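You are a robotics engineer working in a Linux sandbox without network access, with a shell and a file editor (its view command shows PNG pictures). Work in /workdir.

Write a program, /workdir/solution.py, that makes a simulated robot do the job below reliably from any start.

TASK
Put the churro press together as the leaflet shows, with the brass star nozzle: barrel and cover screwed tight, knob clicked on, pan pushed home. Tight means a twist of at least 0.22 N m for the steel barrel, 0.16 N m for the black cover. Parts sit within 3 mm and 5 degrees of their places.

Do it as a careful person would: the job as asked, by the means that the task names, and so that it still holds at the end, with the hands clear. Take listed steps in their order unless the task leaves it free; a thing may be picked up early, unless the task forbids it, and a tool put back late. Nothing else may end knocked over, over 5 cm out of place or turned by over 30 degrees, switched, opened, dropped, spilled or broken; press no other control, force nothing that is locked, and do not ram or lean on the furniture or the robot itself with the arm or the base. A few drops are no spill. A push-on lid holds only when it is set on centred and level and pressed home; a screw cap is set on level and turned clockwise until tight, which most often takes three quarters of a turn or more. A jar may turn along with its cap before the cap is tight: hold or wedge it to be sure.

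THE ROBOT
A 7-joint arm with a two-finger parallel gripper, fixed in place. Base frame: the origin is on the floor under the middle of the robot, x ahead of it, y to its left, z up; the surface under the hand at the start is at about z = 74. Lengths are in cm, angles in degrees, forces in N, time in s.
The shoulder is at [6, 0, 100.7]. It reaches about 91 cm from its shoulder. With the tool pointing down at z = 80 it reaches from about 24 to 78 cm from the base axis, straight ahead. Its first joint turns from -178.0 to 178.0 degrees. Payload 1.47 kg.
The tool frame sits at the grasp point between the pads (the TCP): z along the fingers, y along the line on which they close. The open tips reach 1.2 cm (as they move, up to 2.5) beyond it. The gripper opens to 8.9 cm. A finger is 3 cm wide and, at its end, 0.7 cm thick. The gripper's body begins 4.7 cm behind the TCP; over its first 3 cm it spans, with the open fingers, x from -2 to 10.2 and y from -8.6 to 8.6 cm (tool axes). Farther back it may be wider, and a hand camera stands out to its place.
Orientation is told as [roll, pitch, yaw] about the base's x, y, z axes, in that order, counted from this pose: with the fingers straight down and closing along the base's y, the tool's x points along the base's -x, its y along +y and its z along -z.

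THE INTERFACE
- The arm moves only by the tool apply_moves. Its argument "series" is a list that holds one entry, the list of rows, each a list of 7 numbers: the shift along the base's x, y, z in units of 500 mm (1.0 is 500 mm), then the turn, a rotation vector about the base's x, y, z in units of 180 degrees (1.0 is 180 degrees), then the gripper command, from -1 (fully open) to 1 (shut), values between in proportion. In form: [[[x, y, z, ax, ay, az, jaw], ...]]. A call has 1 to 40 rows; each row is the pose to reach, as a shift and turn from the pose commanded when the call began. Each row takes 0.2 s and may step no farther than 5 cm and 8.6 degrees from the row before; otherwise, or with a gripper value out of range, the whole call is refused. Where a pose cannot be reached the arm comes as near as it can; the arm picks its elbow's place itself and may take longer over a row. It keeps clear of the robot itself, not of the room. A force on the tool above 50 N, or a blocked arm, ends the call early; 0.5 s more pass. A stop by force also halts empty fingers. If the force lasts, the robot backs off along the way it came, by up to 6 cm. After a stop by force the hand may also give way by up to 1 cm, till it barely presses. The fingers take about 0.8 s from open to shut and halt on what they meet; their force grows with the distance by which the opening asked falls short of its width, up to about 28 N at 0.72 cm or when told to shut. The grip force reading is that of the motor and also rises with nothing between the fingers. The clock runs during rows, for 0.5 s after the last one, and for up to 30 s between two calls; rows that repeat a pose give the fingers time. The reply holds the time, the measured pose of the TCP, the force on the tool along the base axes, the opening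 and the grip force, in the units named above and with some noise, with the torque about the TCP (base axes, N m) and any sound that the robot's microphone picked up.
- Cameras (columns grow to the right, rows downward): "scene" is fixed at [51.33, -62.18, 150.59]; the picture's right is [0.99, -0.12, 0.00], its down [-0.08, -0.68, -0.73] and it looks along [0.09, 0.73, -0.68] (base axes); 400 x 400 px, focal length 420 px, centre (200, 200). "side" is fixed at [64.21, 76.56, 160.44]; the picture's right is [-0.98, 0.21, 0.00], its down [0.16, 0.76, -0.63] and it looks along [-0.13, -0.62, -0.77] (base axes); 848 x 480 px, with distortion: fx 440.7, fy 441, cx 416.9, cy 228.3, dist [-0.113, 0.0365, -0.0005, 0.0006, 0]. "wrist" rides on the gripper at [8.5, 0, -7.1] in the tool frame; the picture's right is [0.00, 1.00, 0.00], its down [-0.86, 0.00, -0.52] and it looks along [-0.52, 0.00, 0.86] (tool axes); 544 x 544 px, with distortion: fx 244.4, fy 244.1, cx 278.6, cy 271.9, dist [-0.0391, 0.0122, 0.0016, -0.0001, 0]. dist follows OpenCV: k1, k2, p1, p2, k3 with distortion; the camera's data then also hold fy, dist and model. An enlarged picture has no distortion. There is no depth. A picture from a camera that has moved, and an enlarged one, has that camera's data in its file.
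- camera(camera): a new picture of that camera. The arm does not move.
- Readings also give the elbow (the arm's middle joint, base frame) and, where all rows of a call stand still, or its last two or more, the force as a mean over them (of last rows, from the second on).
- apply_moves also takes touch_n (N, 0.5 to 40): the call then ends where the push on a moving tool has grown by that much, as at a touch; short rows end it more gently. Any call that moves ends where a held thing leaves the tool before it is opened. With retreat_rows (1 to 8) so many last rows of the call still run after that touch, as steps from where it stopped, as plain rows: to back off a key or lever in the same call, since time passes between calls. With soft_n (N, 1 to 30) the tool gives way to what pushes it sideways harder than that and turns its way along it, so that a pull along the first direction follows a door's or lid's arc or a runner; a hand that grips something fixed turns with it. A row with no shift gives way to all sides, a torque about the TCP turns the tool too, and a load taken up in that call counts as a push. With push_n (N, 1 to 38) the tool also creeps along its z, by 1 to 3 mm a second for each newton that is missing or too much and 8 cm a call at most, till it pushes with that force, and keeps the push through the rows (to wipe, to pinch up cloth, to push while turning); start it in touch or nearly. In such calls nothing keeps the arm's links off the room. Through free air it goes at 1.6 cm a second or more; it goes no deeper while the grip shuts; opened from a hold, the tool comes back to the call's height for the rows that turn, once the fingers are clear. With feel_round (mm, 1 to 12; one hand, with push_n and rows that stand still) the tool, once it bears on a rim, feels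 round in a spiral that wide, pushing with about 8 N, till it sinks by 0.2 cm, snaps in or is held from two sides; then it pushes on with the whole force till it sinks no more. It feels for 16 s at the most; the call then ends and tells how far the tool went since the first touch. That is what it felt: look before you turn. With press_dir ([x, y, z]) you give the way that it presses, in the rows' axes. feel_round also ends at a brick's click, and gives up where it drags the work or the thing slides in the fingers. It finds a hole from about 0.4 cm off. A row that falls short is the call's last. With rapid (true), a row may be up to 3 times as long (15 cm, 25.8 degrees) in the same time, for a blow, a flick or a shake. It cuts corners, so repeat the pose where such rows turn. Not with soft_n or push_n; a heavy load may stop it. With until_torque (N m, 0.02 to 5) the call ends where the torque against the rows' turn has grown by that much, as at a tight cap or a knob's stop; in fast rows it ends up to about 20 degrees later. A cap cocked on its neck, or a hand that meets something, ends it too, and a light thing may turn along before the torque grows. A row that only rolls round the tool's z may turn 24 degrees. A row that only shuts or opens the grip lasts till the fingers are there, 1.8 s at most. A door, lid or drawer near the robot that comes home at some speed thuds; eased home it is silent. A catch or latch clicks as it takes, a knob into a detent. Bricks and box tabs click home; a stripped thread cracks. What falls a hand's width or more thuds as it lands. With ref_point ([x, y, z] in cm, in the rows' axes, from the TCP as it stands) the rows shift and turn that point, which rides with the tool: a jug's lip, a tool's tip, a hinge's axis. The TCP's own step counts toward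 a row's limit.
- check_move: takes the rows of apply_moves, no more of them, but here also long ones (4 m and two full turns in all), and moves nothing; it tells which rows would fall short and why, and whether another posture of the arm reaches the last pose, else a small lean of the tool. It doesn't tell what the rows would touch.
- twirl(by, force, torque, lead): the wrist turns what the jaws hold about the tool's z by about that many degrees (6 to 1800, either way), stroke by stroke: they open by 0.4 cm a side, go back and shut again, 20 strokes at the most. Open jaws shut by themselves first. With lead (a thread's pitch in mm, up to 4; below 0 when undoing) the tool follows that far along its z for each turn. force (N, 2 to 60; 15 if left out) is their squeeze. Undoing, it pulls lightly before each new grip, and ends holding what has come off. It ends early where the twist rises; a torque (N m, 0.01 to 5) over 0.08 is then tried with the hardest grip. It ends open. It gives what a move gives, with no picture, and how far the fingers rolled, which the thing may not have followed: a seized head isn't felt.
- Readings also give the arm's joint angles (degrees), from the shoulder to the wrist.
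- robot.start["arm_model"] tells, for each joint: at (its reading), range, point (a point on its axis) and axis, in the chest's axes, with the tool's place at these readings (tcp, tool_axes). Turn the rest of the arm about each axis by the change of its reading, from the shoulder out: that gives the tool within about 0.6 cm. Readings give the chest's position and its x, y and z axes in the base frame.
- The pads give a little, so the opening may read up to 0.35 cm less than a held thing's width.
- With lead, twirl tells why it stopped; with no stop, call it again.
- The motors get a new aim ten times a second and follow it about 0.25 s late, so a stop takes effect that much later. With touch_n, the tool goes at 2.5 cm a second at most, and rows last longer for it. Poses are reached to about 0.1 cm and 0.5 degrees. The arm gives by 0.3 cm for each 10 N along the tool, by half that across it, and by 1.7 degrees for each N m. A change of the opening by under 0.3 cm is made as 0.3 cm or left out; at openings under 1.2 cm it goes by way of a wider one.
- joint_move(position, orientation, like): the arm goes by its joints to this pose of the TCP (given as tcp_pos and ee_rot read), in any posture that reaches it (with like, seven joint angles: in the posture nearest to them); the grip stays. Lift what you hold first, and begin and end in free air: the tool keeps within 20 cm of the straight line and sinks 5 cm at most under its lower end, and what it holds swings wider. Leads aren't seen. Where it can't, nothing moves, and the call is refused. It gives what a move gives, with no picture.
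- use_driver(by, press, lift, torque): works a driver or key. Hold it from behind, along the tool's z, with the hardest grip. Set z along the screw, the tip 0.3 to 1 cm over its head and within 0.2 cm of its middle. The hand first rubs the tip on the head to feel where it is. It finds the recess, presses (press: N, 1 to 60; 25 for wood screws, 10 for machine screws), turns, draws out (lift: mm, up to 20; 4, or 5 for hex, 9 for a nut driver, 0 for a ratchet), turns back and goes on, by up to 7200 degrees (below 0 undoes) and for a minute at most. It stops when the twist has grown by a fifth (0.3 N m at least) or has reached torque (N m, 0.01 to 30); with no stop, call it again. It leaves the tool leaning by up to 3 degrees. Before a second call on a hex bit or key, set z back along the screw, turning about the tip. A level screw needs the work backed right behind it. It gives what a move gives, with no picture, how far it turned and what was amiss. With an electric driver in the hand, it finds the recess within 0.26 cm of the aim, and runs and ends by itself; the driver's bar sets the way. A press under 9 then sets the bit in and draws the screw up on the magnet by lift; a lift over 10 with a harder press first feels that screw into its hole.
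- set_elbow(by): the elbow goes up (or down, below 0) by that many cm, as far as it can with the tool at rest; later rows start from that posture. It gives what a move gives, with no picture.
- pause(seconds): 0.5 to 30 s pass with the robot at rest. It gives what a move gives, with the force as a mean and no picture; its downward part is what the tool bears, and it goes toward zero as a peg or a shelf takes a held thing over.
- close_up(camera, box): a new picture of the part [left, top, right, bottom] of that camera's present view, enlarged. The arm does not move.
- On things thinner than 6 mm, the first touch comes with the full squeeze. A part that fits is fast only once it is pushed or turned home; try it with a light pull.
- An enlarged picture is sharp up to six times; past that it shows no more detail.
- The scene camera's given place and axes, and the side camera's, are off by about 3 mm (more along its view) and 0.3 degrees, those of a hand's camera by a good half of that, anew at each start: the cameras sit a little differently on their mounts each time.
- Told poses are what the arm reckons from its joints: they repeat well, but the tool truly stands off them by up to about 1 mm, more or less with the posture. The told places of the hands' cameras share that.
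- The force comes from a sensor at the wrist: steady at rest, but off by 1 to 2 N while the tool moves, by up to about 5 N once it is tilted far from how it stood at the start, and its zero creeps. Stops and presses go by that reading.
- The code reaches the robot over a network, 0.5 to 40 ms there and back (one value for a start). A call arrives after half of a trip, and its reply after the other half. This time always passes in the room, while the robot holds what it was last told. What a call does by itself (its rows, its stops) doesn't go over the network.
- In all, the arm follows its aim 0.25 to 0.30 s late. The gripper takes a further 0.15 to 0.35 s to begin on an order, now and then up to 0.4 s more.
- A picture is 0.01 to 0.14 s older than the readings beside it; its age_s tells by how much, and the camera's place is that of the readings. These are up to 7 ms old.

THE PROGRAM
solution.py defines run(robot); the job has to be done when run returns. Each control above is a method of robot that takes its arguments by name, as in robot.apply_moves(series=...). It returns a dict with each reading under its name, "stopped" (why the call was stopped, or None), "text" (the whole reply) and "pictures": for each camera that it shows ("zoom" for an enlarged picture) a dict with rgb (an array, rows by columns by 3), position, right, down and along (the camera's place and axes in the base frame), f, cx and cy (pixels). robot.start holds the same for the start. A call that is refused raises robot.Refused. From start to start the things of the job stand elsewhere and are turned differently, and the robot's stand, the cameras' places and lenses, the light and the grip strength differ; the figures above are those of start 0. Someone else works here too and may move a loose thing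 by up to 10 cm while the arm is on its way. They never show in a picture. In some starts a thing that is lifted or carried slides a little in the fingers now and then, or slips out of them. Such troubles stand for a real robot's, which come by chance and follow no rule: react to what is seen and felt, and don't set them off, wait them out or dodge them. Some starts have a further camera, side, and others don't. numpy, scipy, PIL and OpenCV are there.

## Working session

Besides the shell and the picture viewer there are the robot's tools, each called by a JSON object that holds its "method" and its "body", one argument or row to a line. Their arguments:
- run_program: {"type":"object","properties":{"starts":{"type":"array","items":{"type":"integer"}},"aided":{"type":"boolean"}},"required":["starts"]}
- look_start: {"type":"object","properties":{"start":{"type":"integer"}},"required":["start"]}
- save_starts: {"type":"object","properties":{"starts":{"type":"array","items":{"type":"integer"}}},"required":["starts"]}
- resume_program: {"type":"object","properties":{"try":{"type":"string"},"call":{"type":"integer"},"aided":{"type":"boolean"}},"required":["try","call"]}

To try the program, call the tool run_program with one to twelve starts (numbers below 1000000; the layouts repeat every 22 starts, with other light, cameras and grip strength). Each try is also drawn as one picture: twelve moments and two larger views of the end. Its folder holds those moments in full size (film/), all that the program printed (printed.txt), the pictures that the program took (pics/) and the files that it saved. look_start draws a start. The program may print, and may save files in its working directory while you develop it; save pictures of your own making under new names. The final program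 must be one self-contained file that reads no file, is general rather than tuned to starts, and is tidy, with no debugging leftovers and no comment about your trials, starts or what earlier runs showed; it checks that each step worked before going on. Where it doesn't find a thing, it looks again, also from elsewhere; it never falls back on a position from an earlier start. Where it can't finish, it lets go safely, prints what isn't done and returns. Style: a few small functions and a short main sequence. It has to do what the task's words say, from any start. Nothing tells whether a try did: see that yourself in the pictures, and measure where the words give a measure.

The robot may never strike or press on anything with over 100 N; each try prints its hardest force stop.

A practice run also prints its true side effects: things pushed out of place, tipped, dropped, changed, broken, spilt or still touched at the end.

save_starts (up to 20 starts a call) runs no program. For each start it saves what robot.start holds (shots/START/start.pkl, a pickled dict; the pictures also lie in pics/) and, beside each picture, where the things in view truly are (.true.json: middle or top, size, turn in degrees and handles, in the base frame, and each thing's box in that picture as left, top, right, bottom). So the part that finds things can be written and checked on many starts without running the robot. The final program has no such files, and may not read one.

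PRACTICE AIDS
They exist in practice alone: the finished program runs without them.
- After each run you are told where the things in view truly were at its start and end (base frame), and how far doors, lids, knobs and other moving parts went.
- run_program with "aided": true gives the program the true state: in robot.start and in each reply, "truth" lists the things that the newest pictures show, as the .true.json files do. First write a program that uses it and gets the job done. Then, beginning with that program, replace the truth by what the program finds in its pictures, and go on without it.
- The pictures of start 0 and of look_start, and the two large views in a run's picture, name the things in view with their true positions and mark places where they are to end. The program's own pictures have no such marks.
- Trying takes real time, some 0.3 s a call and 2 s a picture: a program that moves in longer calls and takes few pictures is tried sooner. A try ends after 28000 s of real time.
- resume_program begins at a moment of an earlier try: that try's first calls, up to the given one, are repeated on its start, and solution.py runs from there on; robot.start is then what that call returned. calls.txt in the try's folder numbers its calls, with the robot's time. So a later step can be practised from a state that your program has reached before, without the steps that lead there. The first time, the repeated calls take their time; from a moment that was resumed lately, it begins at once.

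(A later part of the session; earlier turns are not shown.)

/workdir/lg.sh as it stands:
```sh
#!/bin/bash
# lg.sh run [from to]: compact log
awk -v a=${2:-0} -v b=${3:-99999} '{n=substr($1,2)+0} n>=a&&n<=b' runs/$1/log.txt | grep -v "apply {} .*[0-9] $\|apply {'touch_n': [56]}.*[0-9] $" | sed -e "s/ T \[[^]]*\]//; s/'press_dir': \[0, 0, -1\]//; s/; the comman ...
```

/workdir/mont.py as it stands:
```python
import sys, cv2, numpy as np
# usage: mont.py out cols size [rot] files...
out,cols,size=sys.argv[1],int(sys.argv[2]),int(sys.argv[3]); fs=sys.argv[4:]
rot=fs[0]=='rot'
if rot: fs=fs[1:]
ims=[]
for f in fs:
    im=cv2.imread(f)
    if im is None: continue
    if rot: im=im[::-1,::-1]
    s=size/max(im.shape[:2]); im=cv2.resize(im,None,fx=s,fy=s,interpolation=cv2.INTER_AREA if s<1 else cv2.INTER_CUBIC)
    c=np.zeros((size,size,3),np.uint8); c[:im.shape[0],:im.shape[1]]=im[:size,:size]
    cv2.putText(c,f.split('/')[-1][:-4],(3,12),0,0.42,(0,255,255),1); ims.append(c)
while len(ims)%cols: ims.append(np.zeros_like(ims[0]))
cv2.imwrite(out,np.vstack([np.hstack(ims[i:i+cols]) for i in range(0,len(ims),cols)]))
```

```bash
cd /workdir; echo ==17; ./lg.sh 034_start17 225 243; echo ==13; ./lg.sh 034_start13 245 262;  echo ==15; ./lg.sh 034_start15 272 290; echo ==21;  ./lg.sh 034_start21 235 250;  ./lg.sh 034_start21 330 382
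```

```text
==17
[227] measure disc 0.98 at [66.14 4.73 92.88] d [ 0.06 -0.09 -0.02] 
[227] == move knob cpu 47 t 542.4
[235] inspect knob 0.72 mid [76.32 8.97 75.1 ] tilt 0 moved [ 0.34 0.17 -0. ] was 0
[235] PLAN knob cost 1.8 final True from [76.32 8.97 74. ] tilt 0 pick[lean 0 cam 15] put[lean 0 cam -0] goal [66.09 4.82 94.45] tcp [ 0. -0. 2.68] open 3.8
[236] !! Setback: no clear way for the arm.
[237] pause {'seconds': 1.5} [71.77 -0.95 91.86] F [-0.2 -0.2 1. ] gap 3.76 0.1 
[237] == move knob cpu 50 t 557.8
[240] inspect knob 0.74 mid [76.32 9.01 75.1 ] tilt 0 moved [0. 0.05 0. ] was 0
[240] PLAN knob cost 1.9 final True from [76.32 9.01 74. ] tilt 0 pick[lean 0 cam -15] put[lean 0 cam 30] goal [66.09 4.82 94.45] tcp [ 0. -0. 2.68] open 3.8
[241] !! Setback: no clear way for the arm.
[242] pause {'seconds': 1.5} [72.08 -0.79 91.85] F [-0.2 -0.3 0.9] gap 3.76 0.1 
[242] == move knob cpu 53 t 564.5
==13
[245] inspect pan 0.53 mid [69.03 -6.71 74.89] tilt 0 moved [-0.03 -0.17 -0. ] was 0
[245] PLAN pan cost 5.9 final True from [69.03 -6.71 74. ] tilt 0 pick[lean 20 cam -74] put[lean 20 cam 180] goal [64.1 9.96 74.6 ] tcp [ 3.81 -0. 2.77] open 7.0
[248] measure pan 0.79 at [68.98 -6.81 74. ] d [-0.05 -0.1 0. ] 
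[253] apply {'touch_n': 15} [ 70.04 -10.46 79.79] F [-0.4 1.4 -1.3] gap 5.4 27.8 
[253] == fit pan cpu 50 t 580.0
[253] !! Setback: no clear way for the arm.
[254] pause {'seconds': 1.5} [ 70.04 -10.46 79.77] F [-0.5 1.6 -1.1] gap 5.4 27.5 
[255] measure pan held 0.78 at [69.08 -6.77 77.04] d [-0.01 -0.11 -0.04] turn [0.05 0.07 0.18]
[256] apply {'touch_n': 15} [ 70.06 -10.43 82.83] F [-0.4 1.6 -1.1] gap 5.4 27.7 
[259] apply {'touch_n': 4} [ 52.31 -17.76 77.55] F [-0.5 1.5 -1.1] gap 5.4 28.2 
[260] apply {'touch_n': 3} [ 52.35 -17.87 76.78] F [-0.4 1.6 -0.6] gap 5.4 28.0 TOUCH
==15
[273] inspect pan 0.58 mid [ 75.18 -17.59 74.89] tilt 0 moved [ 0.1 0.09 -0. ] was 0
[273] PLAN pan cost 6.2 final True from [ 75.18 -17.59 74. ] tilt 0 pick[lean 20 cam -152] put[lean 20 cam 180] goal [63.89 9.94 74.6 ] tcp [ 3.81 -0. 2.77] open 7.0
[277] measure pan 0.73 at [ 75.23 -17.67 74. ] d [ 0.04 -0.08 0. ] 
[282] apply {'touch_n': 15} [ 71.84 -19.42 79.67] F [ 0.8 -0.8 0. ] gap 5.4 27.2 
[282] == fit pan cpu 52 t 613.4
[282] !! Setback: no clear way for the arm.
[283] pause {'seconds': 1.5} [ 71.85 -19.42 79.7 ] F [ 0.9 -0.7 -0.1] gap 5.4 27.9 
[284] measure pan held 0.71 at [ 75.28 -17.59 76.97] d [-0.05 0.05 0.04] turn [-0.12 0.09 -0.1 ]
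[285] SLID? pan 0.70 d [-0.03 0.05 0.03] turn [-0.08 0.14 -0.11]
[286] apply {'touch_n': 15} [ 71.83 -19.49 82.75] F [ 0.5 -0.5 0.3] gap 5.4 27.4 
[289] apply {'touch_n': 4} [ 48.55 -15.74 77.55] F [ 0.3 -0.6 -0.3] gap 5.4 27.9 
[290] apply {'touch_n': 3} [ 48.59 -15.81 76.71] F [ 0.1 -0.3 1.1] gap 5.4 27.3 TOUCH
==21
[236] inspect disc 0.74 mid [77.76 -3.43 74.7 ] tilt 0 moved [-0.16 0.06 -0. ] was 0
[236] PLAN disc cost 2.6 final True from [77.76 -3.43 74. ] tilt 0 pick[lean 0 cam -60] put[lean 0 cam -0] goal [66.18 -0. 92.9 ] tcp [-0.5 0. 2.38] open 7.0
[240] measure disc 0.93 at [77.79 -3.59 74. ] d [ 0.03 -0.16 -0. ] 
[245] apply {'touch_n': 15} [77.56 -3.17 79.38] F [-0.7 -0.4 -0.2] gap 5.35 27.3 
[245] == fit disc cpu 62 t 557.7
[245] !! Setback: no clear way for the arm.
[246] pause {'seconds': 1.5} [77.56 -3.16 79.37] F [-0.5 -0.4 -0.2] gap 5.35 28.1 
[247] measure disc held 0.97 at [77.98 -3.54 76.98] d [-0.03 -0.16 -0.01] turn [ 0.14 0.09 -0. ]
[248] apply {'touch_n': 15} [77.55 -3.14 82.39] F [-0.5 -0.8 0.1] gap 5.35 28.0 
[332] measure pan 0.65 at [ 76.18 -13.57 74. ] d [ 0.02 -0.02 -0. ] 
[337] apply {'touch_n': 15} [ 76.21 -10.4 79.34] F [-0.6 -0.1 -0.8] gap 5.4 28.0 
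[343] measure pan held 0.80 at [ 50.04 -21.98 77.94] d [ 0.05 -0.05 0.01] turn [0.24 0.85 0.23]
[344] apply {'touch_n': 4} [ 47.06 -20.76 77.34] F [-0.6 -0.5 -0.6] gap 5.4 27.5 
[345] apply {'touch_n': 3} [ 47.07 -20.77 76.54] F [-0.7 0.1 0. ] gap 5.4 28.1 TOUCH
[347] == move pan cpu 72 t 704.6
[350] inspect pan 0.53 mid [ 50.32 -22.05 74.89] tilt 0 moved [ 0.32 -0.05 -0. ] was 0
[350] PLAN pan cost 7.9 final True from [ 50.32 -22.05 74. ] tilt 0 pick[lean 50 cam -23] put[lean 50 cam -0] goal [64.18 -0. 74.6 ] tcp [-3.73 0. 2.85] open 7.0
[356] measure pan 0.61 at [ 50.38 -22.09 74. ] d [ 0.06 -0.05 0. ] turn [ 0. -0. 0.09]
[361] apply {'touch_n': 15} [ 46.93 -20.57 79.85] F [-0.2 1. -1.9] gap 5.4 27.7 
[361] == fit pan cpu 76 t 727.0
[365] measure pan held 0.78 at [54.96 0.02 77.83] d [-0.05 -0.01 0.04] turn [-0.52 0.7 0.06]
[367] apply {'touch_n': 10} [54.41 -0.06 77.8 ] F [-0.5 0.6 -1.6] gap 5.4 27.9 TOUCH
[369] apply {'touch_n': 10} [54.4 0.06 77.82] F [-1.4 0.8 -1.5] gap 5.4 27.3 TOUCH
[371] apply {'touch_n': 10} [54.43 -0.12 77.85] F [-0.5 0.8 -1.6] gap 5.4 27.6 TOUCH
[373] apply {'touch_n': 10} [59.86 0.25 78.03] F [-2.9 0.7 4.7] gap 5.4 27.8 
[374] apply {'touch_n': 2} [59.87 0.27 78.04] F [-1.1 0.5 0.9] gap 5.4 28.3 TOUCH
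[375] apply {'touch_n': 5} [60.63 0.24 78.08] F [-1.4 0.8 0. ] gap 5.4 27.8 TOUCH
[375] slide_in foot [-1.8 0.29 1.14]
[378] measure pan 0.59 at [64.22 0.28 74.61] d [0.05 0.29 0.01] turn [ 0. -0. -0.2]
[382] !! The churro press is put together.
```

```bash
cd /workdir && echo ==14; ./lg.sh 034_start14 345 537
```

```text
==14
[348] measure pan held 0.73 at [ 52.06 -13.94 78.08] d [ 0.02 -0.07 -0.03] turn [0.51 0.92 0.14]
[349] SLID? pan 0.71 d [-0.03 -0.07 -0.03] turn [0.4 1.2 0.15]
[350] apply {'touch_n': 4} [ 48.85 -13.27 77.17] F [-0.5 -0.7 -1. ] gap 5.4 27.8 
[351] apply {'touch_n': 3} [ 48.86 -13.26 76.42] F [-0.5 -0.8 -0.6] gap 5.4 27.7 TOUCH
[353] == move pan cpu 65 t 753.8
[356] inspect pan 0.62 mid [ 52.03 -14.05 74.89] tilt 0 moved [ 0.03 -0.05 -0. ] was 0
[356] PLAN pan cost 5.5 final True from [ 52.03 -14.05 74. ] tilt 0 pick[lean 20 cam -15] put[lean 20 cam 180] goal [63.86 10.07 74.6 ] tcp [ 3.81 -0. 2.77] open 7.0
[360] measure pan 0.87 at [ 51.96 -14. 74. ] d [-0.06 0.05 -0. ] turn [ 0. -0. -0.09]
[365] apply {'touch_n': 15} [ 55.64 -14.95 79.87] F [-0.8 -0.5 -0.1] gap 5.4 27.5 
[365] == fit pan cpu 70 t 772.7
[365] !! Setback: no clear way for the arm.
[366] pause {'seconds': 1.5} [ 55.64 -14.95 79.86] F [-0.8 -0.6 -0.2] gap 5.4 27.1 
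[367] measure pan held 0.79 at [ 51.95 -13.88 77.06] d [-0.02 -0.08 0.01] turn [ 0.11 0. -0.04]
[368] apply {'touch_n': 15} [ 55.59 -14.96 82.84] F [-0.7 -0.4 -0.1] gap 5.4 27.4 
[370] apply {'touch_n': 4} [ 55.65 -15.06 77.58] F [-0.8 -0.6 -0.2] gap 5.4 28.2 
[371] apply {'touch_n': 3} [ 55.7 -15.06 76.82] F [-0.6 -0.7 0.8] gap 5.4 27.4 TOUCH
[374] pause {'seconds': 1.5} [ 56.83 -15.36 80.04] F [-0.5 -0.5 0.1] gap 7.04 0.1 
[374] == move pan cpu 72 t 789.3
[378] inspect pan 0.66 mid [ 52.11 -14.05 74.89] tilt 0 moved [ 0.11 -0.05 -0. ] was 0
[378] PLAN pan cost 8.5 final True from [ 52.11 -14.05 74. ] tilt 0 pick[lean 20 cam -15] put[lean 20 cam 180] goal [63.86 10.07 74.6 ] tcp [ 3.81 -0. 2.77] open 7.0
[382] measure pan 0.43 at [ 53.87 -13.7 74. ] d [1.76 0.35 0. ] turn [ 0. 0. -0.75]
[382] !! Setback: the pan is not where it was.
[383] pause {'seconds': 1.5} [ 57.23 -15.36 80.82] F [-0.7 -0.6 0.3] gap 7.04 0.1 
[383] == move pan cpu 78 t 803.6
[386] STOCK {'pan': (60.4, -9.6, 0, 0.84)}
[387] inspect pan 0.53 mid [60.51 -9.44 74.89] tilt 0 moved [0.06 0.13 0. ] was 0
[387] PLAN pan cost 8.7 final True from [60.51 -9.44 74. ] tilt 0 pick[lean 20 cam -16] put[lean 20 cam 180] goal [63.86 10.07 74.6 ] tcp [ 3.81 -0. 2.77] open 7.0
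[392] measure pan 0.84 at [60.3 -9.39 74. ] d [-0.2 0.06 -0. ] 
[397] apply {'touch_n': 15} [ 63.93 -10.44 79.8 ] F [-0.7 -0.6 -0.3] gap 5.4 27.0 
[397] == fit pan cpu 84 t 824.8
[397] !! Setback: no clear way for the arm.
[398] pause {'seconds': 1.5} [ 63.92 -10.44 79.79] F [-0.8 -0.5 -0.3] gap 5.4 27.9 
[399] measure pan held 0.77 at [60.09 -9.38 76.91] d [-0.13 -0. 0.12] turn [-0.3 -0.13 -0.14]
[400] apply {'touch_n': 15} [ 63.95 -10.43 82.81] F [-0.8 -0.7 -0.3] gap 5.4 28.0 
[402] apply {'touch_n': 4} [ 55.62 -15.49 82.85] F [-0.8 -0.4 0.3] gap 4.32 0.1 the held thing left the tool
[402] !! Setback: the pan has slipped out.
[403] pause {'seconds': 1.5} [ 55.61 -15.49 82.85] F [-0.7 -0.5 0.4] gap 0.0 21.9 
[403] == move pan cpu 86 t 834.4
[408] inspect pan 0.64 mid [ 52.36 -14.19 74.89] tilt 0 moved [-0.09 -0.22 -0. ] was 0
[409] inspect pan 0.64 mid [ 52.36 -14.19 74.89] tilt 0 moved [-0.09 -0.22 -0. ] was 0
[410] inspect pan 0.63 mid [ 52.36 -14.19 74.89] tilt 0 moved [-0.09 -0.22 -0. ] was 0
[411] inspect pan 0.63 mid [ 52.36 -14.19 74.89] tilt 0 moved [-0.09 -0.22 -0. ] was 0
[412] inspect pan 0.04 mid [65.87 4.51 75.49] tilt 0 moved [ 2.01 -5.56 -0. ] was 0
[416] inspect pan 0.59 mid [ 52.31 -14.12 74.89] tilt 0 moved [-0.05 0.07 -0. ] was 0
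[416] PLAN pan cost 12.8 final True from [ 52.31 -14.12 74. ] tilt 0 pick[lean 20 cam 159] put[lean 20 cam 180] goal [63.86 10.07 74.6 ] tcp [ 3.81 -0. 2.77] open 7.0
[419] POSTURE [ -17.54 3.01 -0.78 153.05 -14.43 4.09 -162.7 ] [ -26.7 3.1 8. 152.8 -16.2 4.5 -161.5]
[420] measure pan 0.59 at [ 52.34 -14.28 74. ] d [ 0.03 -0.16 0. ] turn [ 0. 0. -0.07]
[425] apply {'touch_n': 15} [ 48.84 -12.91 79.76] F [ 0.2 -1.2 -2. ] gap 0.23 2.3 the held thing left the tool
[425] !! Setback: the pan has slipped out.
[426] pause {'seconds': 1.5} [ 48.84 -12.91 79.76] F [ 0.1 -0.8 -2. ] gap 0.0 22.1 
[426] == move pan cpu 96 t 868.1
[431] inspect pan 0.65 mid [ 52.28 -14.11 74.89] tilt 0 moved [ 0.05 -0.18 -0. ] was 0
[432] inspect pan 0.65 mid [ 52.28 -14.11 74.89] tilt 0 moved [ 0.05 -0.18 -0. ] was 0
[433] inspect pan 0.64 mid [ 52.28 -14.11 74.89] tilt 0 moved [ 0.05 -0.18 -0. ] was 0
[434] inspect pan 0.65 mid [ 52.28 -14.11 74.89] tilt 0 moved [ 0.05 -0.18 -0. ] was 0
[435] inspect pan 0.04 mid [65.88 4.53 75.49] tilt 0 moved [ 2.02 -5.55 -0. ] was 0
[439] inspect pan 0.54 mid [ 52.23 -14.07 74.89] tilt 0 moved [-0.05 0.04 -0. ] was 0
[439] PLAN pan cost 14.5 final True from [ 52.23 -14.07 74. ] tilt 0 pick[lean 20 cam -22] put[lean 20 cam 180] goal [63.86 10.07 74.6 ] tcp [ 3.81 -0. 2.77] open 7.0
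[443] measure pan 0.77 at [ 52.35 -14.05 74. ] d [0.12 0.02 0. ] 
[448] apply {'touch_n': 15} [ 55.84 -15.41 79.74] F [-0.6 -0.4 -0.4] gap 5.4 27.5 
[448] == fit pan cpu 107 t 899.4
[448] !! Setback: no clear way for the arm.
[449] pause {'seconds': 1.5} [ 55.83 -15.4 79.72] F [-0.7 -0.4 -0.4] gap 5.4 27.0 
[450] measure pan held 0.79 at [ 52.27 -13.9 77.12] d [-0.1 -0.05 -0.06] turn [-0.67 0.6 -0.33]
[451] apply {'touch_n': 15} [ 55.9 -15.41 82.68] F [-1. -0.2 -0.4] gap 5.4 27.9 
[453] apply {'touch_n': 4} [ 55.6 -15.53 77.33] F [-0.7 -0.5 -0.4] gap 5.4 27.8 
[454] apply {'touch_n': 3} [ 55.57 -15.56 77.18] F [-1. -0.3 1.4] gap 5.4 27.6 TOUCH
[457] pause {'seconds': 1.5} [ 56.7 -16.06 80.59] F [-1. -0.4 0.1] gap 7.04 0.1 
[457] == move pan cpu 108 t 915.5
[461] inspect pan 0.67 mid [ 52. -13.99 74.89] tilt 0 moved [ 0. 0.01 -0. ] was 0
[461] PLAN pan cost 17.2 final True from [ 52. -13.99 74. ] tilt 0 pick[lean 20 cam 158] put[lean 20 cam 180] goal [63.86 10.07 74.6 ] tcp [ 3.81 -0. 2.77] open 7.0
[465] measure pan 0.54 at [ 52.02 -14.08 74. ] d [ 0.01 -0.09 0. ] 
[470] apply {'touch_n': 15} [ 48.45 -12.62 79.72] F [ 0.1 -0.8 -2.2] gap 5.4 27.8 
[470] == fit pan cpu 115 t 938.7
[472] POSTURE [ -1.36 -1.82 -1.06 148.67 -13.99 13.56 -158.25] [ -10.7 -1.8 8.2 148.8 -13.8 13.2 -158.5]
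[473] POSTURE [ 13.09 -0.02 -0.78 146.17 -16.55 14.88 -152.38] [ -3.1 0.1 15.3 146. -17. 15.1 -152. ]
[475] measure pan held 0.41 at [54.79 9.94 78.03] d [-0.22 -0.1 -0.06] turn [-0.37 -0.45 -0.32]
[476] SLID? pan 0.46 d [ 0.28 -0.06 0.43] turn [ 0.03 7.12 -0.38]
[476] !! Setback: the pan has slipped.
[477] pause {'seconds': 1.5} [50.82 9.96 80.72] F [ 0.1 -0.5 -2.3] gap 5.4 27.9 
[478] measure pan held 0.42 at [54.04 10.02 77.66] d [0.64 0.05 0.02] turn [-0.21 1.82 -0.16]
[479] SLID? pan 0.50 d [ 0.61 -0.05 0.22] turn [-0.15 3.24 0.1 ]
[480] apply {'touch_n': 15} [50.85 10.1 83.7 ] F [ 0. -0.8 -2.3] gap 5.4 27.0 
[482] POSTURE [ -14.11 -3.97 -0.4 151.27 -8.8 12.94 -166.1 ] [ -4. -4. -10.9 151. -11.8 13.4 -163.7]
[483] POSTURE [ -14.67 -0.05 -0.48 151.77 -11.58 8.52 -163.82] [ -4.1 0.1 -11.1 151.5 -12.1 8.8 -163.4]
[484] apply {'touch_n': 4} [ 48.39 -10.65 77.69] F [ 0.6 -0.9 -1.2] gap 5.4 27.6 
[485] apply {'touch_n': 3} [ 48.44 -10.72 77.68] F [ 0. -0.5 -0.9] gap 5.4 27.6 TOUCH
[488] pause {'seconds': 1.5} [ 47.25 -10.23 80.77] F [ 0.1 -0.7 -1.7] gap 7.04 0.1 
[488] == move pan cpu 117 t 962.7
[490] POSTURE [-14.59 3.64 0.02 119.38 0.34 47.69 -1.79] [ -3.8 3.7 -10.9 119.5 1.4 47.6 -2.6]
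[492] inspect pan 0.67 mid [ 51.86 -11.79 74.89] tilt 0 moved [-0.14 0.21 -0. ] was 0
[492] PLAN pan cost 14.8 final True from [ 51.86 -11.79 74. ] tilt 0 pick[lean 30 cam -20] put[lean 30 cam 180] goal [63.86 10.07 74.6 ] tcp [3.1 0. 2.92] open 7.0
[496] measure pan 0.79 at [ 51.83 -11.78 74. ] d [-0.03 0. 0. ] 
[501] apply {'touch_n': 15} [ 54.77 -12.8 79.88] F [-1. -0.4 0.1] gap 5.4 27.8 
[501] == fit pan cpu 124 t 986.4
[501] !! Setback: no clear way for the arm.
[502] pause {'seconds': 1.5} [ 54.76 -12.8 79.87] F [-1. -0.4 0.1] gap 5.4 27.7 
[503] measure pan held 0.72 at [ 51.87 -11.67 76.97] d [-0.05 -0.08 -0.06] turn [-0.13 -0.04 -0.03]
[504] SLID? pan 0.70 d [-0.05 -0.07 -0.06] turn [-0.14 -0.02 -0.13]
[505] apply {'touch_n': 15} [ 54.77 -12.79 82.94] F [-1. -0.2 0. ] gap 5.4 28.2 
[507] apply {'touch_n': 4} [ 54.8 -15.32 77.68] F [-0.9 -0.5 0.4] gap 5.4 28.2 
[508] apply {'touch_n': 3} [ 54.81 -15.27 76.97] F [-1.2 -0.1 0.9] gap 5.4 27.8 TOUCH
[511] pause {'seconds': 1.5} [ 56.71 -16.07 80.44] F [-1.2 -0.2 0.8] gap 7.0 0.0 
[511] == move pan cpu 127 t 1004.6
[515] inspect pan 0.64 mid [ 52. -14.11 74.89] tilt 0 moved [-0. -0.11 -0. ] was 0
[515] PLAN pan cost 20.5 final True from [ 52. -14.11 74. ] tilt 0 pick[lean 20 cam -22] put[lean 20 cam 180] goal [63.86 10.07 74.6 ] tcp [ 3.81 -0. 2.77] open 7.0
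[519] measure pan 0.83 at [ 51.98 -14.05 74. ] d [-0.01 0.06 0. ] 
[524] apply {'touch_n': 15} [ 55.56 -15.59 79.83] F [-0.8 -0.4 -0.6] gap 5.4 27.4 
[524] == fit pan cpu 135 t 1026.9
[524] !! Setback: no clear way for the arm.
[525] pause {'seconds': 1.5} [ 55.55 -15.57 79.8 ] F [-0.8 -0.5 -0.5] gap 5.4 27.6 
[526] measure pan held 0.85 at [ 52.01 -14.01 77.16] d [-0.07 -0.12 -0.16] turn [-0.07 0.22 0.1 ]
[527] apply {'touch_n': 15} [ 55.55 -15.53 82.75] F [-1. -0.4 -0.4] gap 5.4 27.7 
[529] apply {'touch_n': 4} [ 55.54 -15.58 77.46] F [-0.8 -0.4 -0.4] gap 5.4 27.8 
[530] apply {'touch_n': 3} [ 55.59 -15.62 76.8 ] F [-0.9 -0.2 0.6] gap 5.4 27.3 TOUCH
[533] pause {'seconds': 1.5} [ 56.67 -16.08 80.13] F [-1. -0.2 0.2] gap 7.04 0.1 
[537] !! Not done: pan.
```

```bash
cd /workdir && echo ==16; ./lg.sh 034_start16 55 141; echo ==18; ./lg.sh 034_start18 225 315
```

```text
==16
[57] measure gasket 0.95 at [72.84 24.69 73.99] d [ 0.03 0.01 -0. ] turn [ 0. -0. 0.14]
[62] apply {'touch_n': 15} [71.01 25.79 80.05] F [0.4 0. 0.3] gap 0.85 28.2 
[62] == fit gasket cpu 31 t 106.5
[67] measure gasket held 0.90 at [62. 9.09 84.15] d [-0.07 -0.07 0.25] turn [-0.31 2.85 0. ]
[68] measure nozzle 0.88 at [66.06 10.12 79.19] d [ 0.1 0.04 -0. ] 
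[72] apply {'touch_n': 4} [65.83 12.19 85.59] F [ 0. -0.2 0.9] gap 0.85 27.5 TOUCH
[73] apply {'push_n': 6, , 'feel_round': 3} [65.29 12.47 84.93] F [0.4 0.1 1.2] gap 0.85 28.0 went: [-0.55, 0.28, -0.65] | SANK
[73] set_on foot [-0.37 0.34 7.69]
[78] apply {'touch_n': 3} [65.94 10.12 85.97] F [ 0.4 -0.1 0.1] gap 3.8 0.0 TOUCH
[79] apply {'push_n': 10, } [66.11 10.1 85.8 ] F [-2.2 -0.3 9.9] gap 3.89 1.5 
[80] apply {'push_n': 20, } [66.19 10.14 85.79] F [-5.6 -1.1 19.7] gap 3.92 5.3 
[81] apply {'push_n': 30, } [66.23 10.11 85.72] F [-10.4 -2.5 30.7] gap 4.12 10.2 
[82] apply {'push_n': 38, } [66.26 10.07 85.67] F [-15.6 -4.4 38.3] gap 4.32 15.1 
[83] apply {} [65.9 10.14 86.01] F [ 0. -0.2 0.3] gap 3.73 0.0 the held thing left the tool
[85] !! Setback: the gasket does not go home.
[86] pause {'seconds': 1.5} [66.2 10.05 88.65] F [0.3 0. 0. ] gap 6.05 0.0 
[86] == move gasket cpu 32 t 155.8
[90] inspect gasket 0.12 mid [65.9 10.6 82.2] tilt 1 moved [0.32 0.18 0.01] was 1
[95] inspect gasket 0.15 mid [65.34 10.58 82.2 ] tilt 1 moved [-0.23 0.16 0.01] was 1
[100] inspect gasket 0.14 mid [65.21 11.21 82.2 ] tilt 1 moved [-0.36 0.79 0.01] was 1
[104] inspect gasket 0.13 mid [65.92 10.62 82.55] tilt 0 moved [-0.04 0.54 -0. ] was 0
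[107] inspect gasket 0.03 mid [52.42 10.43 76.6 ] tilt 90 moved [-1.06 0.56 -0.6 ] was 90
[108] inspect gasket 0.12 mid [65.35 10.88 82.56] tilt 0 moved [-0.6 0.8 0.01] was 0
[112] inspect gasket 0.10 mid [65.52 10.55 82.55] tilt 0 moved [-0.44 0.47 0. ] was 0
[116] inspect gasket 0.15 mid [65.66 10.81 82.54] tilt 0 moved [-0.29 0.74 -0.01] was 0
[120] inspect gasket 0.00 mid [69.98 11.41 77.2 ] tilt 90 moved [-0.27 -0.94 0. ] was 90
[121] inspect gasket 0.00 mid [69.99 11.37 77.2 ] tilt 90 moved [-0.26 -0.98 0. ] was 90
[122] inspect gasket 0.12 mid [65.48 10.9 82.52] tilt 0 moved [-0.48 0.82 -0.03] was 0
[126] inspect gasket 0.14 mid [52.79 7.93 76.6 ] tilt 90 moved [-0.04 -0.56 0. ] was 90
[127] inspect gasket 0.07 mid [65.09 9.98 82.53] tilt 0 moved [-0.86 -0.1 -0.02] was 0
[131] inspect gasket 0.15 mid [70.08 8.08 77.2 ] tilt 90 moved [-0.05 -0.01 0. ] was 90
[132] inspect gasket 0.14 mid [70.05 7.73 77.2 ] tilt 90 moved [-0.07 -0.37 0. ] was 90
[133] inspect gasket 0.12 mid [65.94 9.04 82.53] tilt 0 moved [-0.02 -1.04 -0.02] was 0
[134] POSTURE [ 15.12 -0.37 -0.4 114.62 -0.05 34.55 0.2 ] [ -1.3 -0.4 16.3 114.7 -0.3 34.4 0.5]
[137] inspect gasket 0.00 mid [65.96 10.08 82.55] tilt 0 moved [0. 0. 0.] was 0
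[141] inspect gasket 0.00 mid [65.96 10.08 82.55] tilt 0 moved [0. 0. 0.] was 0
[141] !! Setback: the gasket is nowhere to be seen.
==18
[225] inspect plunger 0.67 mid [65.38 -3.3 80.55] tilt 0 moved [-0.04 0.34 0. ] was 0
[225] PLAN plunger cost 0.8 final True from [65.38 -3.3 74. ] tilt 0 pick[lean 10 cam -0] put[lean 10 cam 15] goal [66.05 9.81 82.4 ] tcp [-0.18 0. 10.41] open 3.0
[228] measure plunger 0.88 at [65.47 -3.34 74. ] d [ 0.1 -0.04 0. ] turn [ 0. 0. -0.03]
[233] apply {'touch_n': 15} [65.31 -3.34 87.37] F [ 0.4 -0.4 -1.8] gap 1.4 28.4 
[233] == fit plunger cpu 53 t 424.4
[235] joint {} [ 60.77 8.29 102.27] F [ 0.5 -0.3 -1. ] gap 0.0 19.9 stopped: the held thing left the tool
[235] !! Setback: the arm was stopped on its way: the held thing left the tool
[236] pause {'seconds': 1.5} [ 60.77 8.31 102.26] F [ 0.5 -0.3 -0.9] gap 0.0 20.3 
[236] == move plunger cpu 53 t 428.9
[240] inspect plunger 0.22 mid [46.9 12.5 75.34] tilt 98 moved [ 0.19 -0.57 0. ] was 98
[241] inspect plunger 0.16 mid [26.19 7.33 75.34] tilt 98 moved [-0.01 -0.25 0. ] was 98
[242] inspect plunger 0.21 mid [46.9 12.5 75.34] tilt 98 moved [ 0.18 -0.57 0. ] was 98
[243] inspect plunger 0.16 mid [26.19 7.33 75.34] tilt 98 moved [-0.01 -0.26 0. ] was 98
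[244] inspect plunger 0.03 mid [65.26 8.66 88.95] tilt 0 moved [-0.79 -1.15 0. ] was 0
[247] inspect plunger 0.17 mid [46.78 12.71 75.34] tilt 98 moved [-0.12 0.21 -0. ] was 98
[250] inspect plunger 0.16 mid [46.92 12.65 75.34] tilt 98 moved [ 0.02 0.15 -0. ] was 98
[254] inspect plunger 0.12 mid [46.87 12.98 75.34] tilt 98 moved [-0.03 0.48 -0. ] was 98
[257] inspect plunger 0.13 mid [40.09 7.41 75.34] tilt 98 moved [-0.04 0.14 -0. ] was 98
[258] inspect plunger 0.13 mid [40.1 7.41 75.34] tilt 98 moved [-0.04 0.14 -0. ] was 98
[259] inspect plunger 0.00 mid [66.08 9.74 88.94] tilt 0 moved [ 0.03 -0.06 -0.01] was 0
[264] inspect plunger 0.14 mid [47.17 13.03 75.34] tilt 98 moved [-0.07 0.02 0. ] was 98
[265] inspect plunger 0.13 mid [47.18 13. 75.34] tilt 98 moved [-0.05 -0.01 0. ] was 98
[266] inspect plunger 0.14 mid [47.16 13.03 75.34] tilt 98 moved [-0.08 0.02 0. ] was 98
[267] inspect plunger 0.15 mid [47.17 13.02 75.34] tilt 98 moved [-0.07 0.01 0. ] was 98
[268] inspect plunger 0.00 mid [66. 9.73 88.95] tilt 0 moved [-0.05 -0.08 0. ] was 0
[272] inspect plunger 0.14 mid [46.81 12.47 75.34] tilt 98 moved [ 0.1 -0.03 -0. ] was 98
[273] inspect plunger 0.16 mid [46.79 12.52 75.34] tilt 98 moved [-5.63 -1.31 -5.21] was 0
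[274] inspect plunger 0.15 mid [46.78 12.54 75.34] tilt 98 moved [ 0.07 0.05 -0. ] was 98
[275] inspect plunger 0.15 mid [46.81 12.5 75.34] tilt 98 moved [ 0.1 0.01 -0. ] was 98
[276] inspect plunger 0.00 mid [66.05 9.81 88.95] tilt 0 moved [0. 0. 0.] was 0
[279] inspect plunger 0.10 mid [47.38 12.81 75.34] tilt 98 moved [ 0.2 -0.65 -0. ] was 98
[280] inspect plunger 0.12 mid [47.43 12.83 75.34] tilt 98 moved [ 0.25 -0.62 0. ] was 98
[281] inspect plunger 0.09 mid [47.38 12.83 75.34] tilt 98 moved [ 0.2 -0.63 -0. ] was 98
[282] inspect plunger 0.13 mid [47.42 12.83 75.34] tilt 98 moved [ 0.23 -0.63 0. ] was 98
[283] inspect plunger 0.00 mid [66.05 9.81 88.95] tilt 0 moved [0. 0. 0.] was 0
[287] inspect plunger 0.07 mid [65.71 10.41 88.9 ] tilt 2 moved [-0.34 0.61 -0.05] was 0
[290] inspect plunger 0.07 mid [52.15 5.89 75.34] tilt 98 moved [0.16 1.07 0. ] was 98
[291] inspect plunger 0.00 mid [66.05 9.81 88.95] tilt 0 moved [0. 0. 0.] was 0
[292] POSTURE [ 15.32 -0.45 -0.75 114.71 0.1 34.39 -0.1 ] [ -1. -0.4 15.4 114.7 0.1 34.4 0.1]
[295] inspect plunger 0.19 mid [46.88 12.36 75.34] tilt 98 moved [1.52 0.31 0. ] was 98
[296] inspect plunger 0.19 mid [46.88 12.36 75.34] tilt 98 moved [1.53 0.31 0. ] was 98
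[297] inspect plunger 0.21 mid [46.88 12.36 75.34] tilt 98 moved [1.53 0.31 0. ] was 98
[298] inspect plunger 0.00 mid [66.05 9.81 88.95] tilt 0 moved [0. 0. 0.] was 0
[301] inspect plunger 0.17 mid [46.76 12.79 75.34] tilt 98 moved [-0.13 0.44 -0. ] was 98
[304] inspect plunger 0.16 mid [46.92 12.67 75.34] tilt 98 moved [ 0.04 0.31 -0. ] was 98
[308] inspect plunger 0.14 mid [46.85 13.01 75.34] tilt 98 moved [-0.04 0.66 -0. ] was 98
[311] inspect plunger 0.10 mid [47.48 12.81 75.34] tilt 98 moved [ 0.15 -0.99 -0. ] was 98
[312] inspect plunger 0.09 mid [47.31 13.68 75.34] tilt 98 moved [0.08 0.36 0. ] was 98
[313] inspect plunger 0.10 mid [47.34 13.69 75.34] tilt 98 moved [ 0.02 -0.1 0. ] was 98
[314] inspect plunger 0.10 mid [47.36 13.64 75.34] tilt 98 moved [ 0.01 -0.16 0. ] was 98
[315] inspect plunger 0.00 mid [66.05 9.81 88.95] tilt 0 moved [0. 0. 0.] was 0
[315] !! Setback: the plunger is nowhere to be seen.
```

```bash
cd /workdir && python3 mont.py v/a.png 3 500 runs/034_start21/m365_*.jpg runs/034_start21/m378_*.jpg runs/034_start14/m475_*.jpg  runs/034_start14/m476_*.jpg runs/034_start14/m382_*.jpg runs/034_start14/m465_*.jpg
```

```text
(no output)
```

View /workdir/v/a.png

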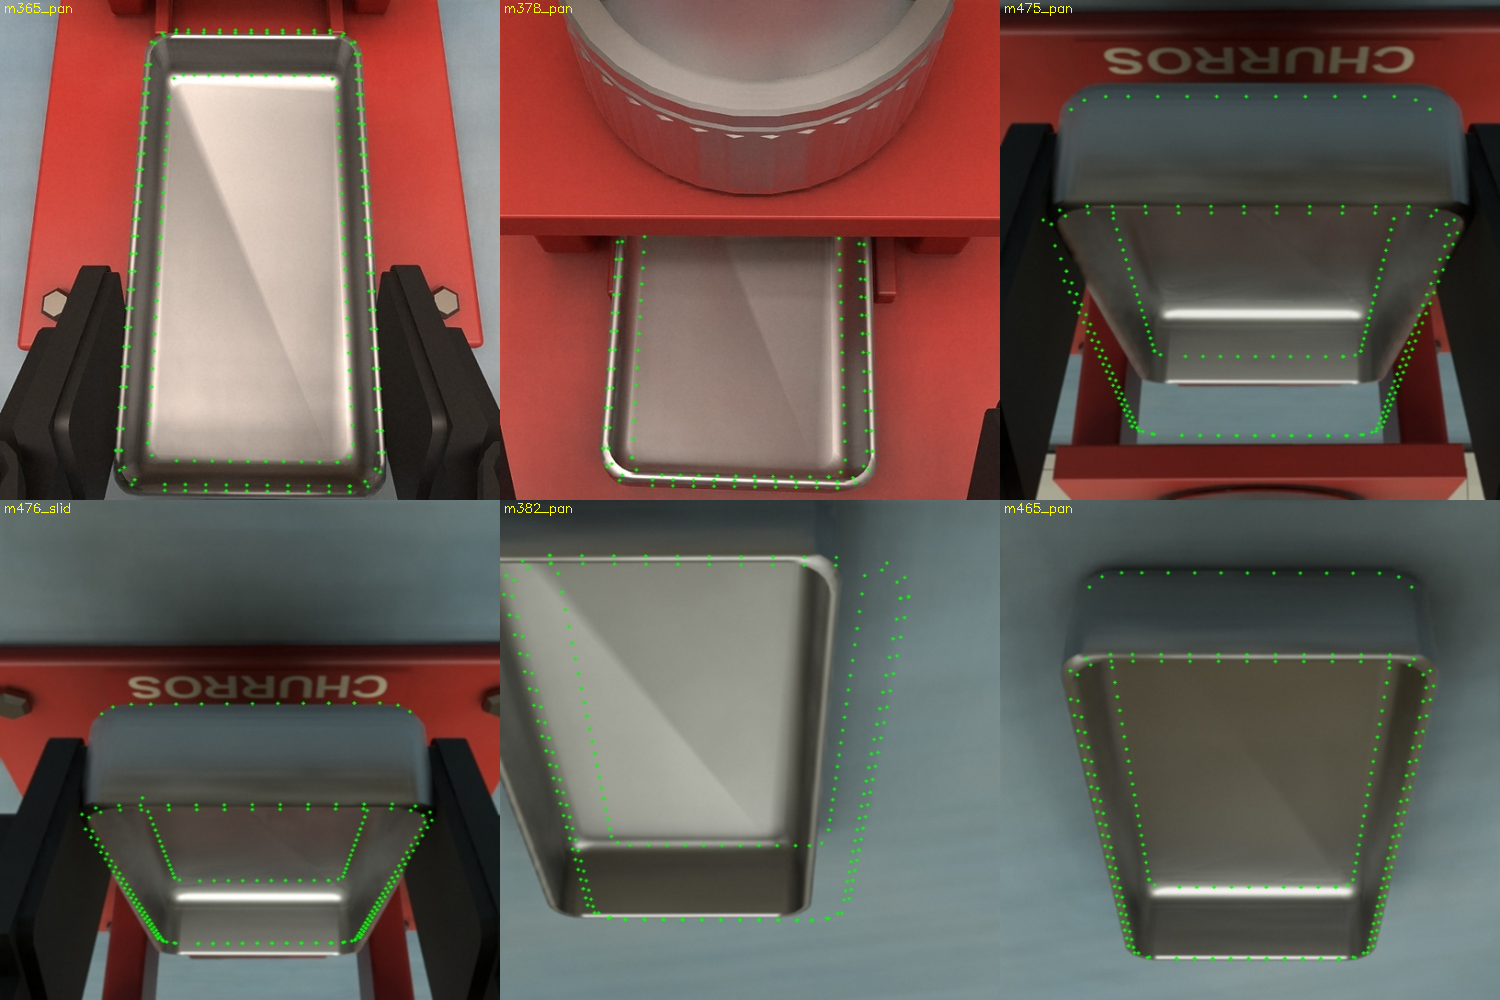

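```bash
cd /workdir && python3 mont.py v/b.png 3 480 runs/034_start16/m067_*.jpg runs/034_start16/i090_*.jpg runs/034_start16/i104_*.jpg  runs/034_start16/i100_*.jpg runs/034_start18/i240_*.jpg runs/034_start18/i247_*.jpg runs/034_start18/i250_*.jpg runs/034_start18/i264_*.jpg runs/034_start18/i295_*.jpg; ./lg.sh 034_start20 190 620 | grep -v "inspect plunger 0.[01]"
```

```text
[193] apply {'touch_n': 15} [50.23 2.63 87.43] F [ 0.4 -0.4 -0.7] gap 1.4 28.3 
[193] == fit plunger cpu 46 t 387.5
[195] joint {} [59.39 5.43 95.31] F [ 0.1 -0.3 0.1] gap 0.0 23.4 stopped: the held thing left the tool
[195] !! Setback: the arm was stopped on its way: the held thing left the tool
[196] pause {'seconds': 1.5} [59.38 5.41 95.31] F [ 0.1 -0.5 0.1] gap 0.0 22.8 
[196] == move plunger cpu 46 t 392.1
[215] inspect plunger 0.33 mid [63.35 17.52 75.34] tilt 98 moved [-0.17 0.03 -0. ] was 98
[216] inspect plunger 0.33 mid [63.35 17.53 75.34] tilt 98 moved [-0.17 0.04 0. ] was 98
[233] POSTURE [ -3.77 -1.47 1.85 114.26 3.45 49.15 -30.24] [ 6.4 -1.8 -8.3 114.6 3.3 48.9 -30.2]
[236] inspect plunger 0.44 mid [63.2 17.34 75.47] tilt 101 moved [ 1.39 4.46 -5.68] was 0
[237] inspect plunger 0.31 mid [63.35 17.83 75.34] tilt 98 moved [ 1.55 4.96 -5.81] was 0
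[273] inspect plunger 0.21 mid [63.36 17.04 75.31] tilt 98 moved [ 0.31 0.07 -0.07] was 98
[289] inspect plunger 0.40 mid [63.21 17.19 75.94] tilt 98 moved [ 1.38 4.23 -5.21] was 0
[309] inspect plunger 0.34 mid [63.01 17.22 75.96] tilt 98 moved [ 0.23 -0.04 0.02] was 98
[310] inspect plunger 0.33 mid [63.28 16.75 75.41] tilt 98 moved [0.03 0.07 0.07] was 98
[311] inspect plunger 0.36 mid [63. 17.21 75.96] tilt 98 moved [ 0.3 -0.05 0.01] was 98
[316] inspect plunger 0.28 mid [63.1 17.14 75.63] tilt 96 moved [ 0.09 -0.07 -0.33] was 98
[326] inspect plunger 0.20 mid [63.34 16.97 75.34] tilt 98 moved [ 0.34 -0.24 -0.61] was 98
[326] !! Setback: the plunger is nowhere to be seen.
[327] pause {'seconds': 1.5} [63.98 21.11 95.38] F [-0.3 -0.5 -0.1] gap 0.0 22.7 
[327] == move plunger cpu 78 t 514.9
[339] inspect plunger 0.27 mid [63.09 17.05 75.61] tilt 100 moved [-0.05 -0.4 -0.33] was 98
[340] inspect plunger 0.23 mid [63.03 17.11 75.34] tilt 98 moved [ 0.21 -0.34 0. ] was 98
[358] inspect plunger 0.20 mid [63.29 16.97 75.32] tilt 98 moved [-0.53 -4.66 -5.23] was 0
[362] inspect plunger 0.28 mid [63.08 17.11 75.65] tilt 96 moved [-0.21 0.14 0.33] was 98
[362] PLAN plunger cost 7.0 final True from [60.9 10.97 76.33] tilt 96 pick[lean 16 cam 70] put[lean 80 cam 15] goal [71.15 10. 82.4 ] tcp [-1.8 0. 9.72] open 3.0
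[366] measure plunger 0.47 at [60.99 11.03 76.4 ] d [0.04 0.07 0.07] 
[366] !! Setback: the plunger is not where it was.
[367] pause {'seconds': 1.5} [64.54 21.32 81.04] F [ 0.7 0.8 -0.2] gap 3.0 0.0 
[367] == move plunger cpu 91 t 555.0
[376] inspect plunger 0.21 mid [63.18 17.53 75.34] tilt 98 moved [ 0.1 0.42 -0.31] was 96
[393] inspect plunger 0.30 mid [63.14 17.07 75.8 ] tilt 103 moved [0.14 0.01 0.29] was 100
[393] PLAN plunger cost 10.8 final True from [61.23 10.97 77.25] tilt 103 pick[lean 23 cam 73] put[lean 80 cam 75] goal [71.15 10. 82.4 ] tcp [-2.04 0. 9.76] open 3.0
[398] measure plunger 0.42 at [61.33 11.86 77.25] d [ 0.13 0.88 -0. ] turn [ 0. -0. -0.32]
[398] !! Setback: the plunger is not where it was.
[399] pause {'seconds': 1.5} [64.59 21.94 80.65] F [ 0.8 1.3 -0.2] gap 3.0 0.0 
[399] == move plunger cpu 98 t 585.4
[409] inspect plunger 0.22 mid [63.18 17.53 75.34] tilt 98 moved [ 0.04 0.46 -0.45] was 103
[434] inspect plunger 0.32 mid [63.39 17.53 75.34] tilt 98 moved [-0.05 0.04 0. ] was 98
[435] inspect plunger 0.32 mid [63.39 17.54 75.34] tilt 98 moved [0.02 0.39 0. ] was 98
[446] inspect plunger 0.22 mid [63.19 17.53 75.34] tilt 98 moved [-0.2 -0. -0. ] was 98
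[468] inspect plunger 0.20 mid [63.19 17.52 75.34] tilt 98 moved [ 0.14 0.52 -0.04] was 98
[483] inspect plunger 0.34 mid [63.2 17.4 75.57] tilt 100 moved [-0.04 -0.32 0.23] was 98
[494] inspect plunger 0.22 mid [63.21 17.55 75.34] tilt 98 moved [ 0.01 0.15 -0.23] was 100
[507] POSTURE [ 15.82 -0.49 -1.15 114.86 0.41 34.33 -0.21] [ -0.2 -0.5 14.6 114.7 0.9 34.5 -0.7]
[510] inspect plunger 0.37 mid [63.01 17.21 75.97] tilt 98 moved [ 0.33 -0.05 0.02] was 98
[511] inspect plunger 0.31 mid [63.29 16.72 75.41] tilt 98 moved [0.05 0.04 0.06] was 98
[512] inspect plunger 0.36 mid [63.01 17.2 75.96] tilt 98 moved [ 0.33 -0.06 0.02] was 98
[522] inspect plunger 0.22 mid [63.19 17.54 75.34] tilt 98 moved [ 0.18 0.33 -0.62] was 98
[531] inspect plunger 0.28 mid [65.22 16.06 75.94] tilt 98 moved [ 3.37 3.11 -5.21] was 0
[536] STOCK {'plunger': None}
[541] STOCK {'plunger': (63.1, 17.5, 98, 0.51)}
[542] inspect plunger 0.23 mid [63.14 17.53 75.34] tilt 98 moved [ 0.03 -0.01 0. ] was 98
[547] !! Setback: the plunger is nowhere to be seen.
[548] pause {'seconds': 1.5} [66.36 19.86 95.36] F [-0.5 -0.2 -0.4] gap 3.0 0.1 
[548] == move plunger cpu 133 t 730.6
[559] inspect plunger 0.26 mid [63.15 16.92 75.94] tilt 98 moved [-0. -0.12 0.6 ] was 98
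[561] inspect plunger 0.28 mid [63.15 16.94 75.94] tilt 98 moved [ 0. -0.1 0.6] was 98
[566] inspect plunger 0.29 mid [63.13 17.07 75.79] tilt 102 moved [-0.03 0.13 -0.16] was 98
[566] PLAN plunger cost 12.2 final True from [61.21 10.97 77.19] tilt 102 pick[lean 22 cam 73] put[lean 80 cam -60] goal [71.15 10. 82.4 ] tcp [-2.04 0. 9.76] open 3.0
[571] measure plunger 0.51 at [61.14 10.97 77.19] d [-0.09 0. 0. ] 
[576] apply {'touch_n': 15} [64.12 20.5 80.03] F [ 1.1 1.4 -0.9] gap 1.4 28.2 
[576] == fit plunger cpu 142 t 759.8
[582] measure plunger held 0.82 at [68.77 14.46 92.07] d [ 0.21 -0.18 0.2 ] turn [0.11 0.74 0.15]
[583] measure barrel 0.00 at [71.15 10. 89.85] d [0. 0. 0.] 
[583] !! Setback: the barrel is not clear to see.
[584] pause {'seconds': 1.5} [ 67.43 16.37 101.58] F [ 4.1 3. -1.7] gap 1.4 27.9 
[585] measure plunger held 0.83 at [68.74 14.48 92.11] d [ 0.07 0.02 -0.05] turn [-0.01 0.13 -0.02]
[586] apply {'touch_n': 15} [ 67.45 16.43 104.58] F [ 4.1 3.2 -1.6] gap 1.4 27.9 
[589] apply {'touch_n': 4} [43.75 33.33 78.04] F [ 1.3 1.2 -0.6] gap 1.36 28.0 
[590] apply {'touch_n': 3} [43.79 33.36 77.08] F [1.2 0.9 0.7] gap 1.36 27.7 TOUCH
[593] pause {'seconds': 1.5} [43.62 34.64 80.14] F [1.3 1. 0. ] gap 3.0 0.0 
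[593] == move plunger cpu 142 t 788.9
[597] inspect plunger 0.32 mid [43.54 29.9 75.34] tilt 98 moved [-0.46 -0.1 -0.43] was 102
[597] PLAN plunger cost 10.2 final True from [43.66 23.41 76.26] tilt 98 pick[lean 18 cam 91] put[lean 80 cam 15] goal [71.15 10. 82.4 ] tcp [-2.24 0. 9.8 ] open 3.0
[601] measure plunger 0.82 at [43.67 23.68 76.26] d [-0.04 0.26 -0. ] 
[606] apply {'touch_n': 15} [43.41 33.68 80.17] F [ 1.1 0.9 -0.6] gap 1.4 28.0 
[606] == fit plunger cpu 144 t 804.8
[615] measure plunger held 0.75 at [66.12 8.73 91.78] d [-0.03 0.01 0.24] turn [0.51 0.13 0.72]
[616] SLID? plunger 0.83 d [-0.29 0. 0.34] turn [0.49 0.43 0.68]
[617] measure barrel 0.00 at [71.15 10. 89.85] d [0. 0. 0.] 
[617] !! Setback: the barrel is not clear to see.
[618] pause {'seconds': 1.5} [ 63.7 8.03 101.73] F [ 1.6 0.4 -1.9] gap 1.4 27.9 
[619] measure plunger held 0.85 at [66.19 8.72 91.52] d [ 0.03 0.02 -0.03] turn [-0.02 0.2 -0.02]
[620] apply {'touch_n': 15} [ 63.74 8.04 104.75] F [ 1.6 0.2 -1.9] gap 1.4 27.4 
```

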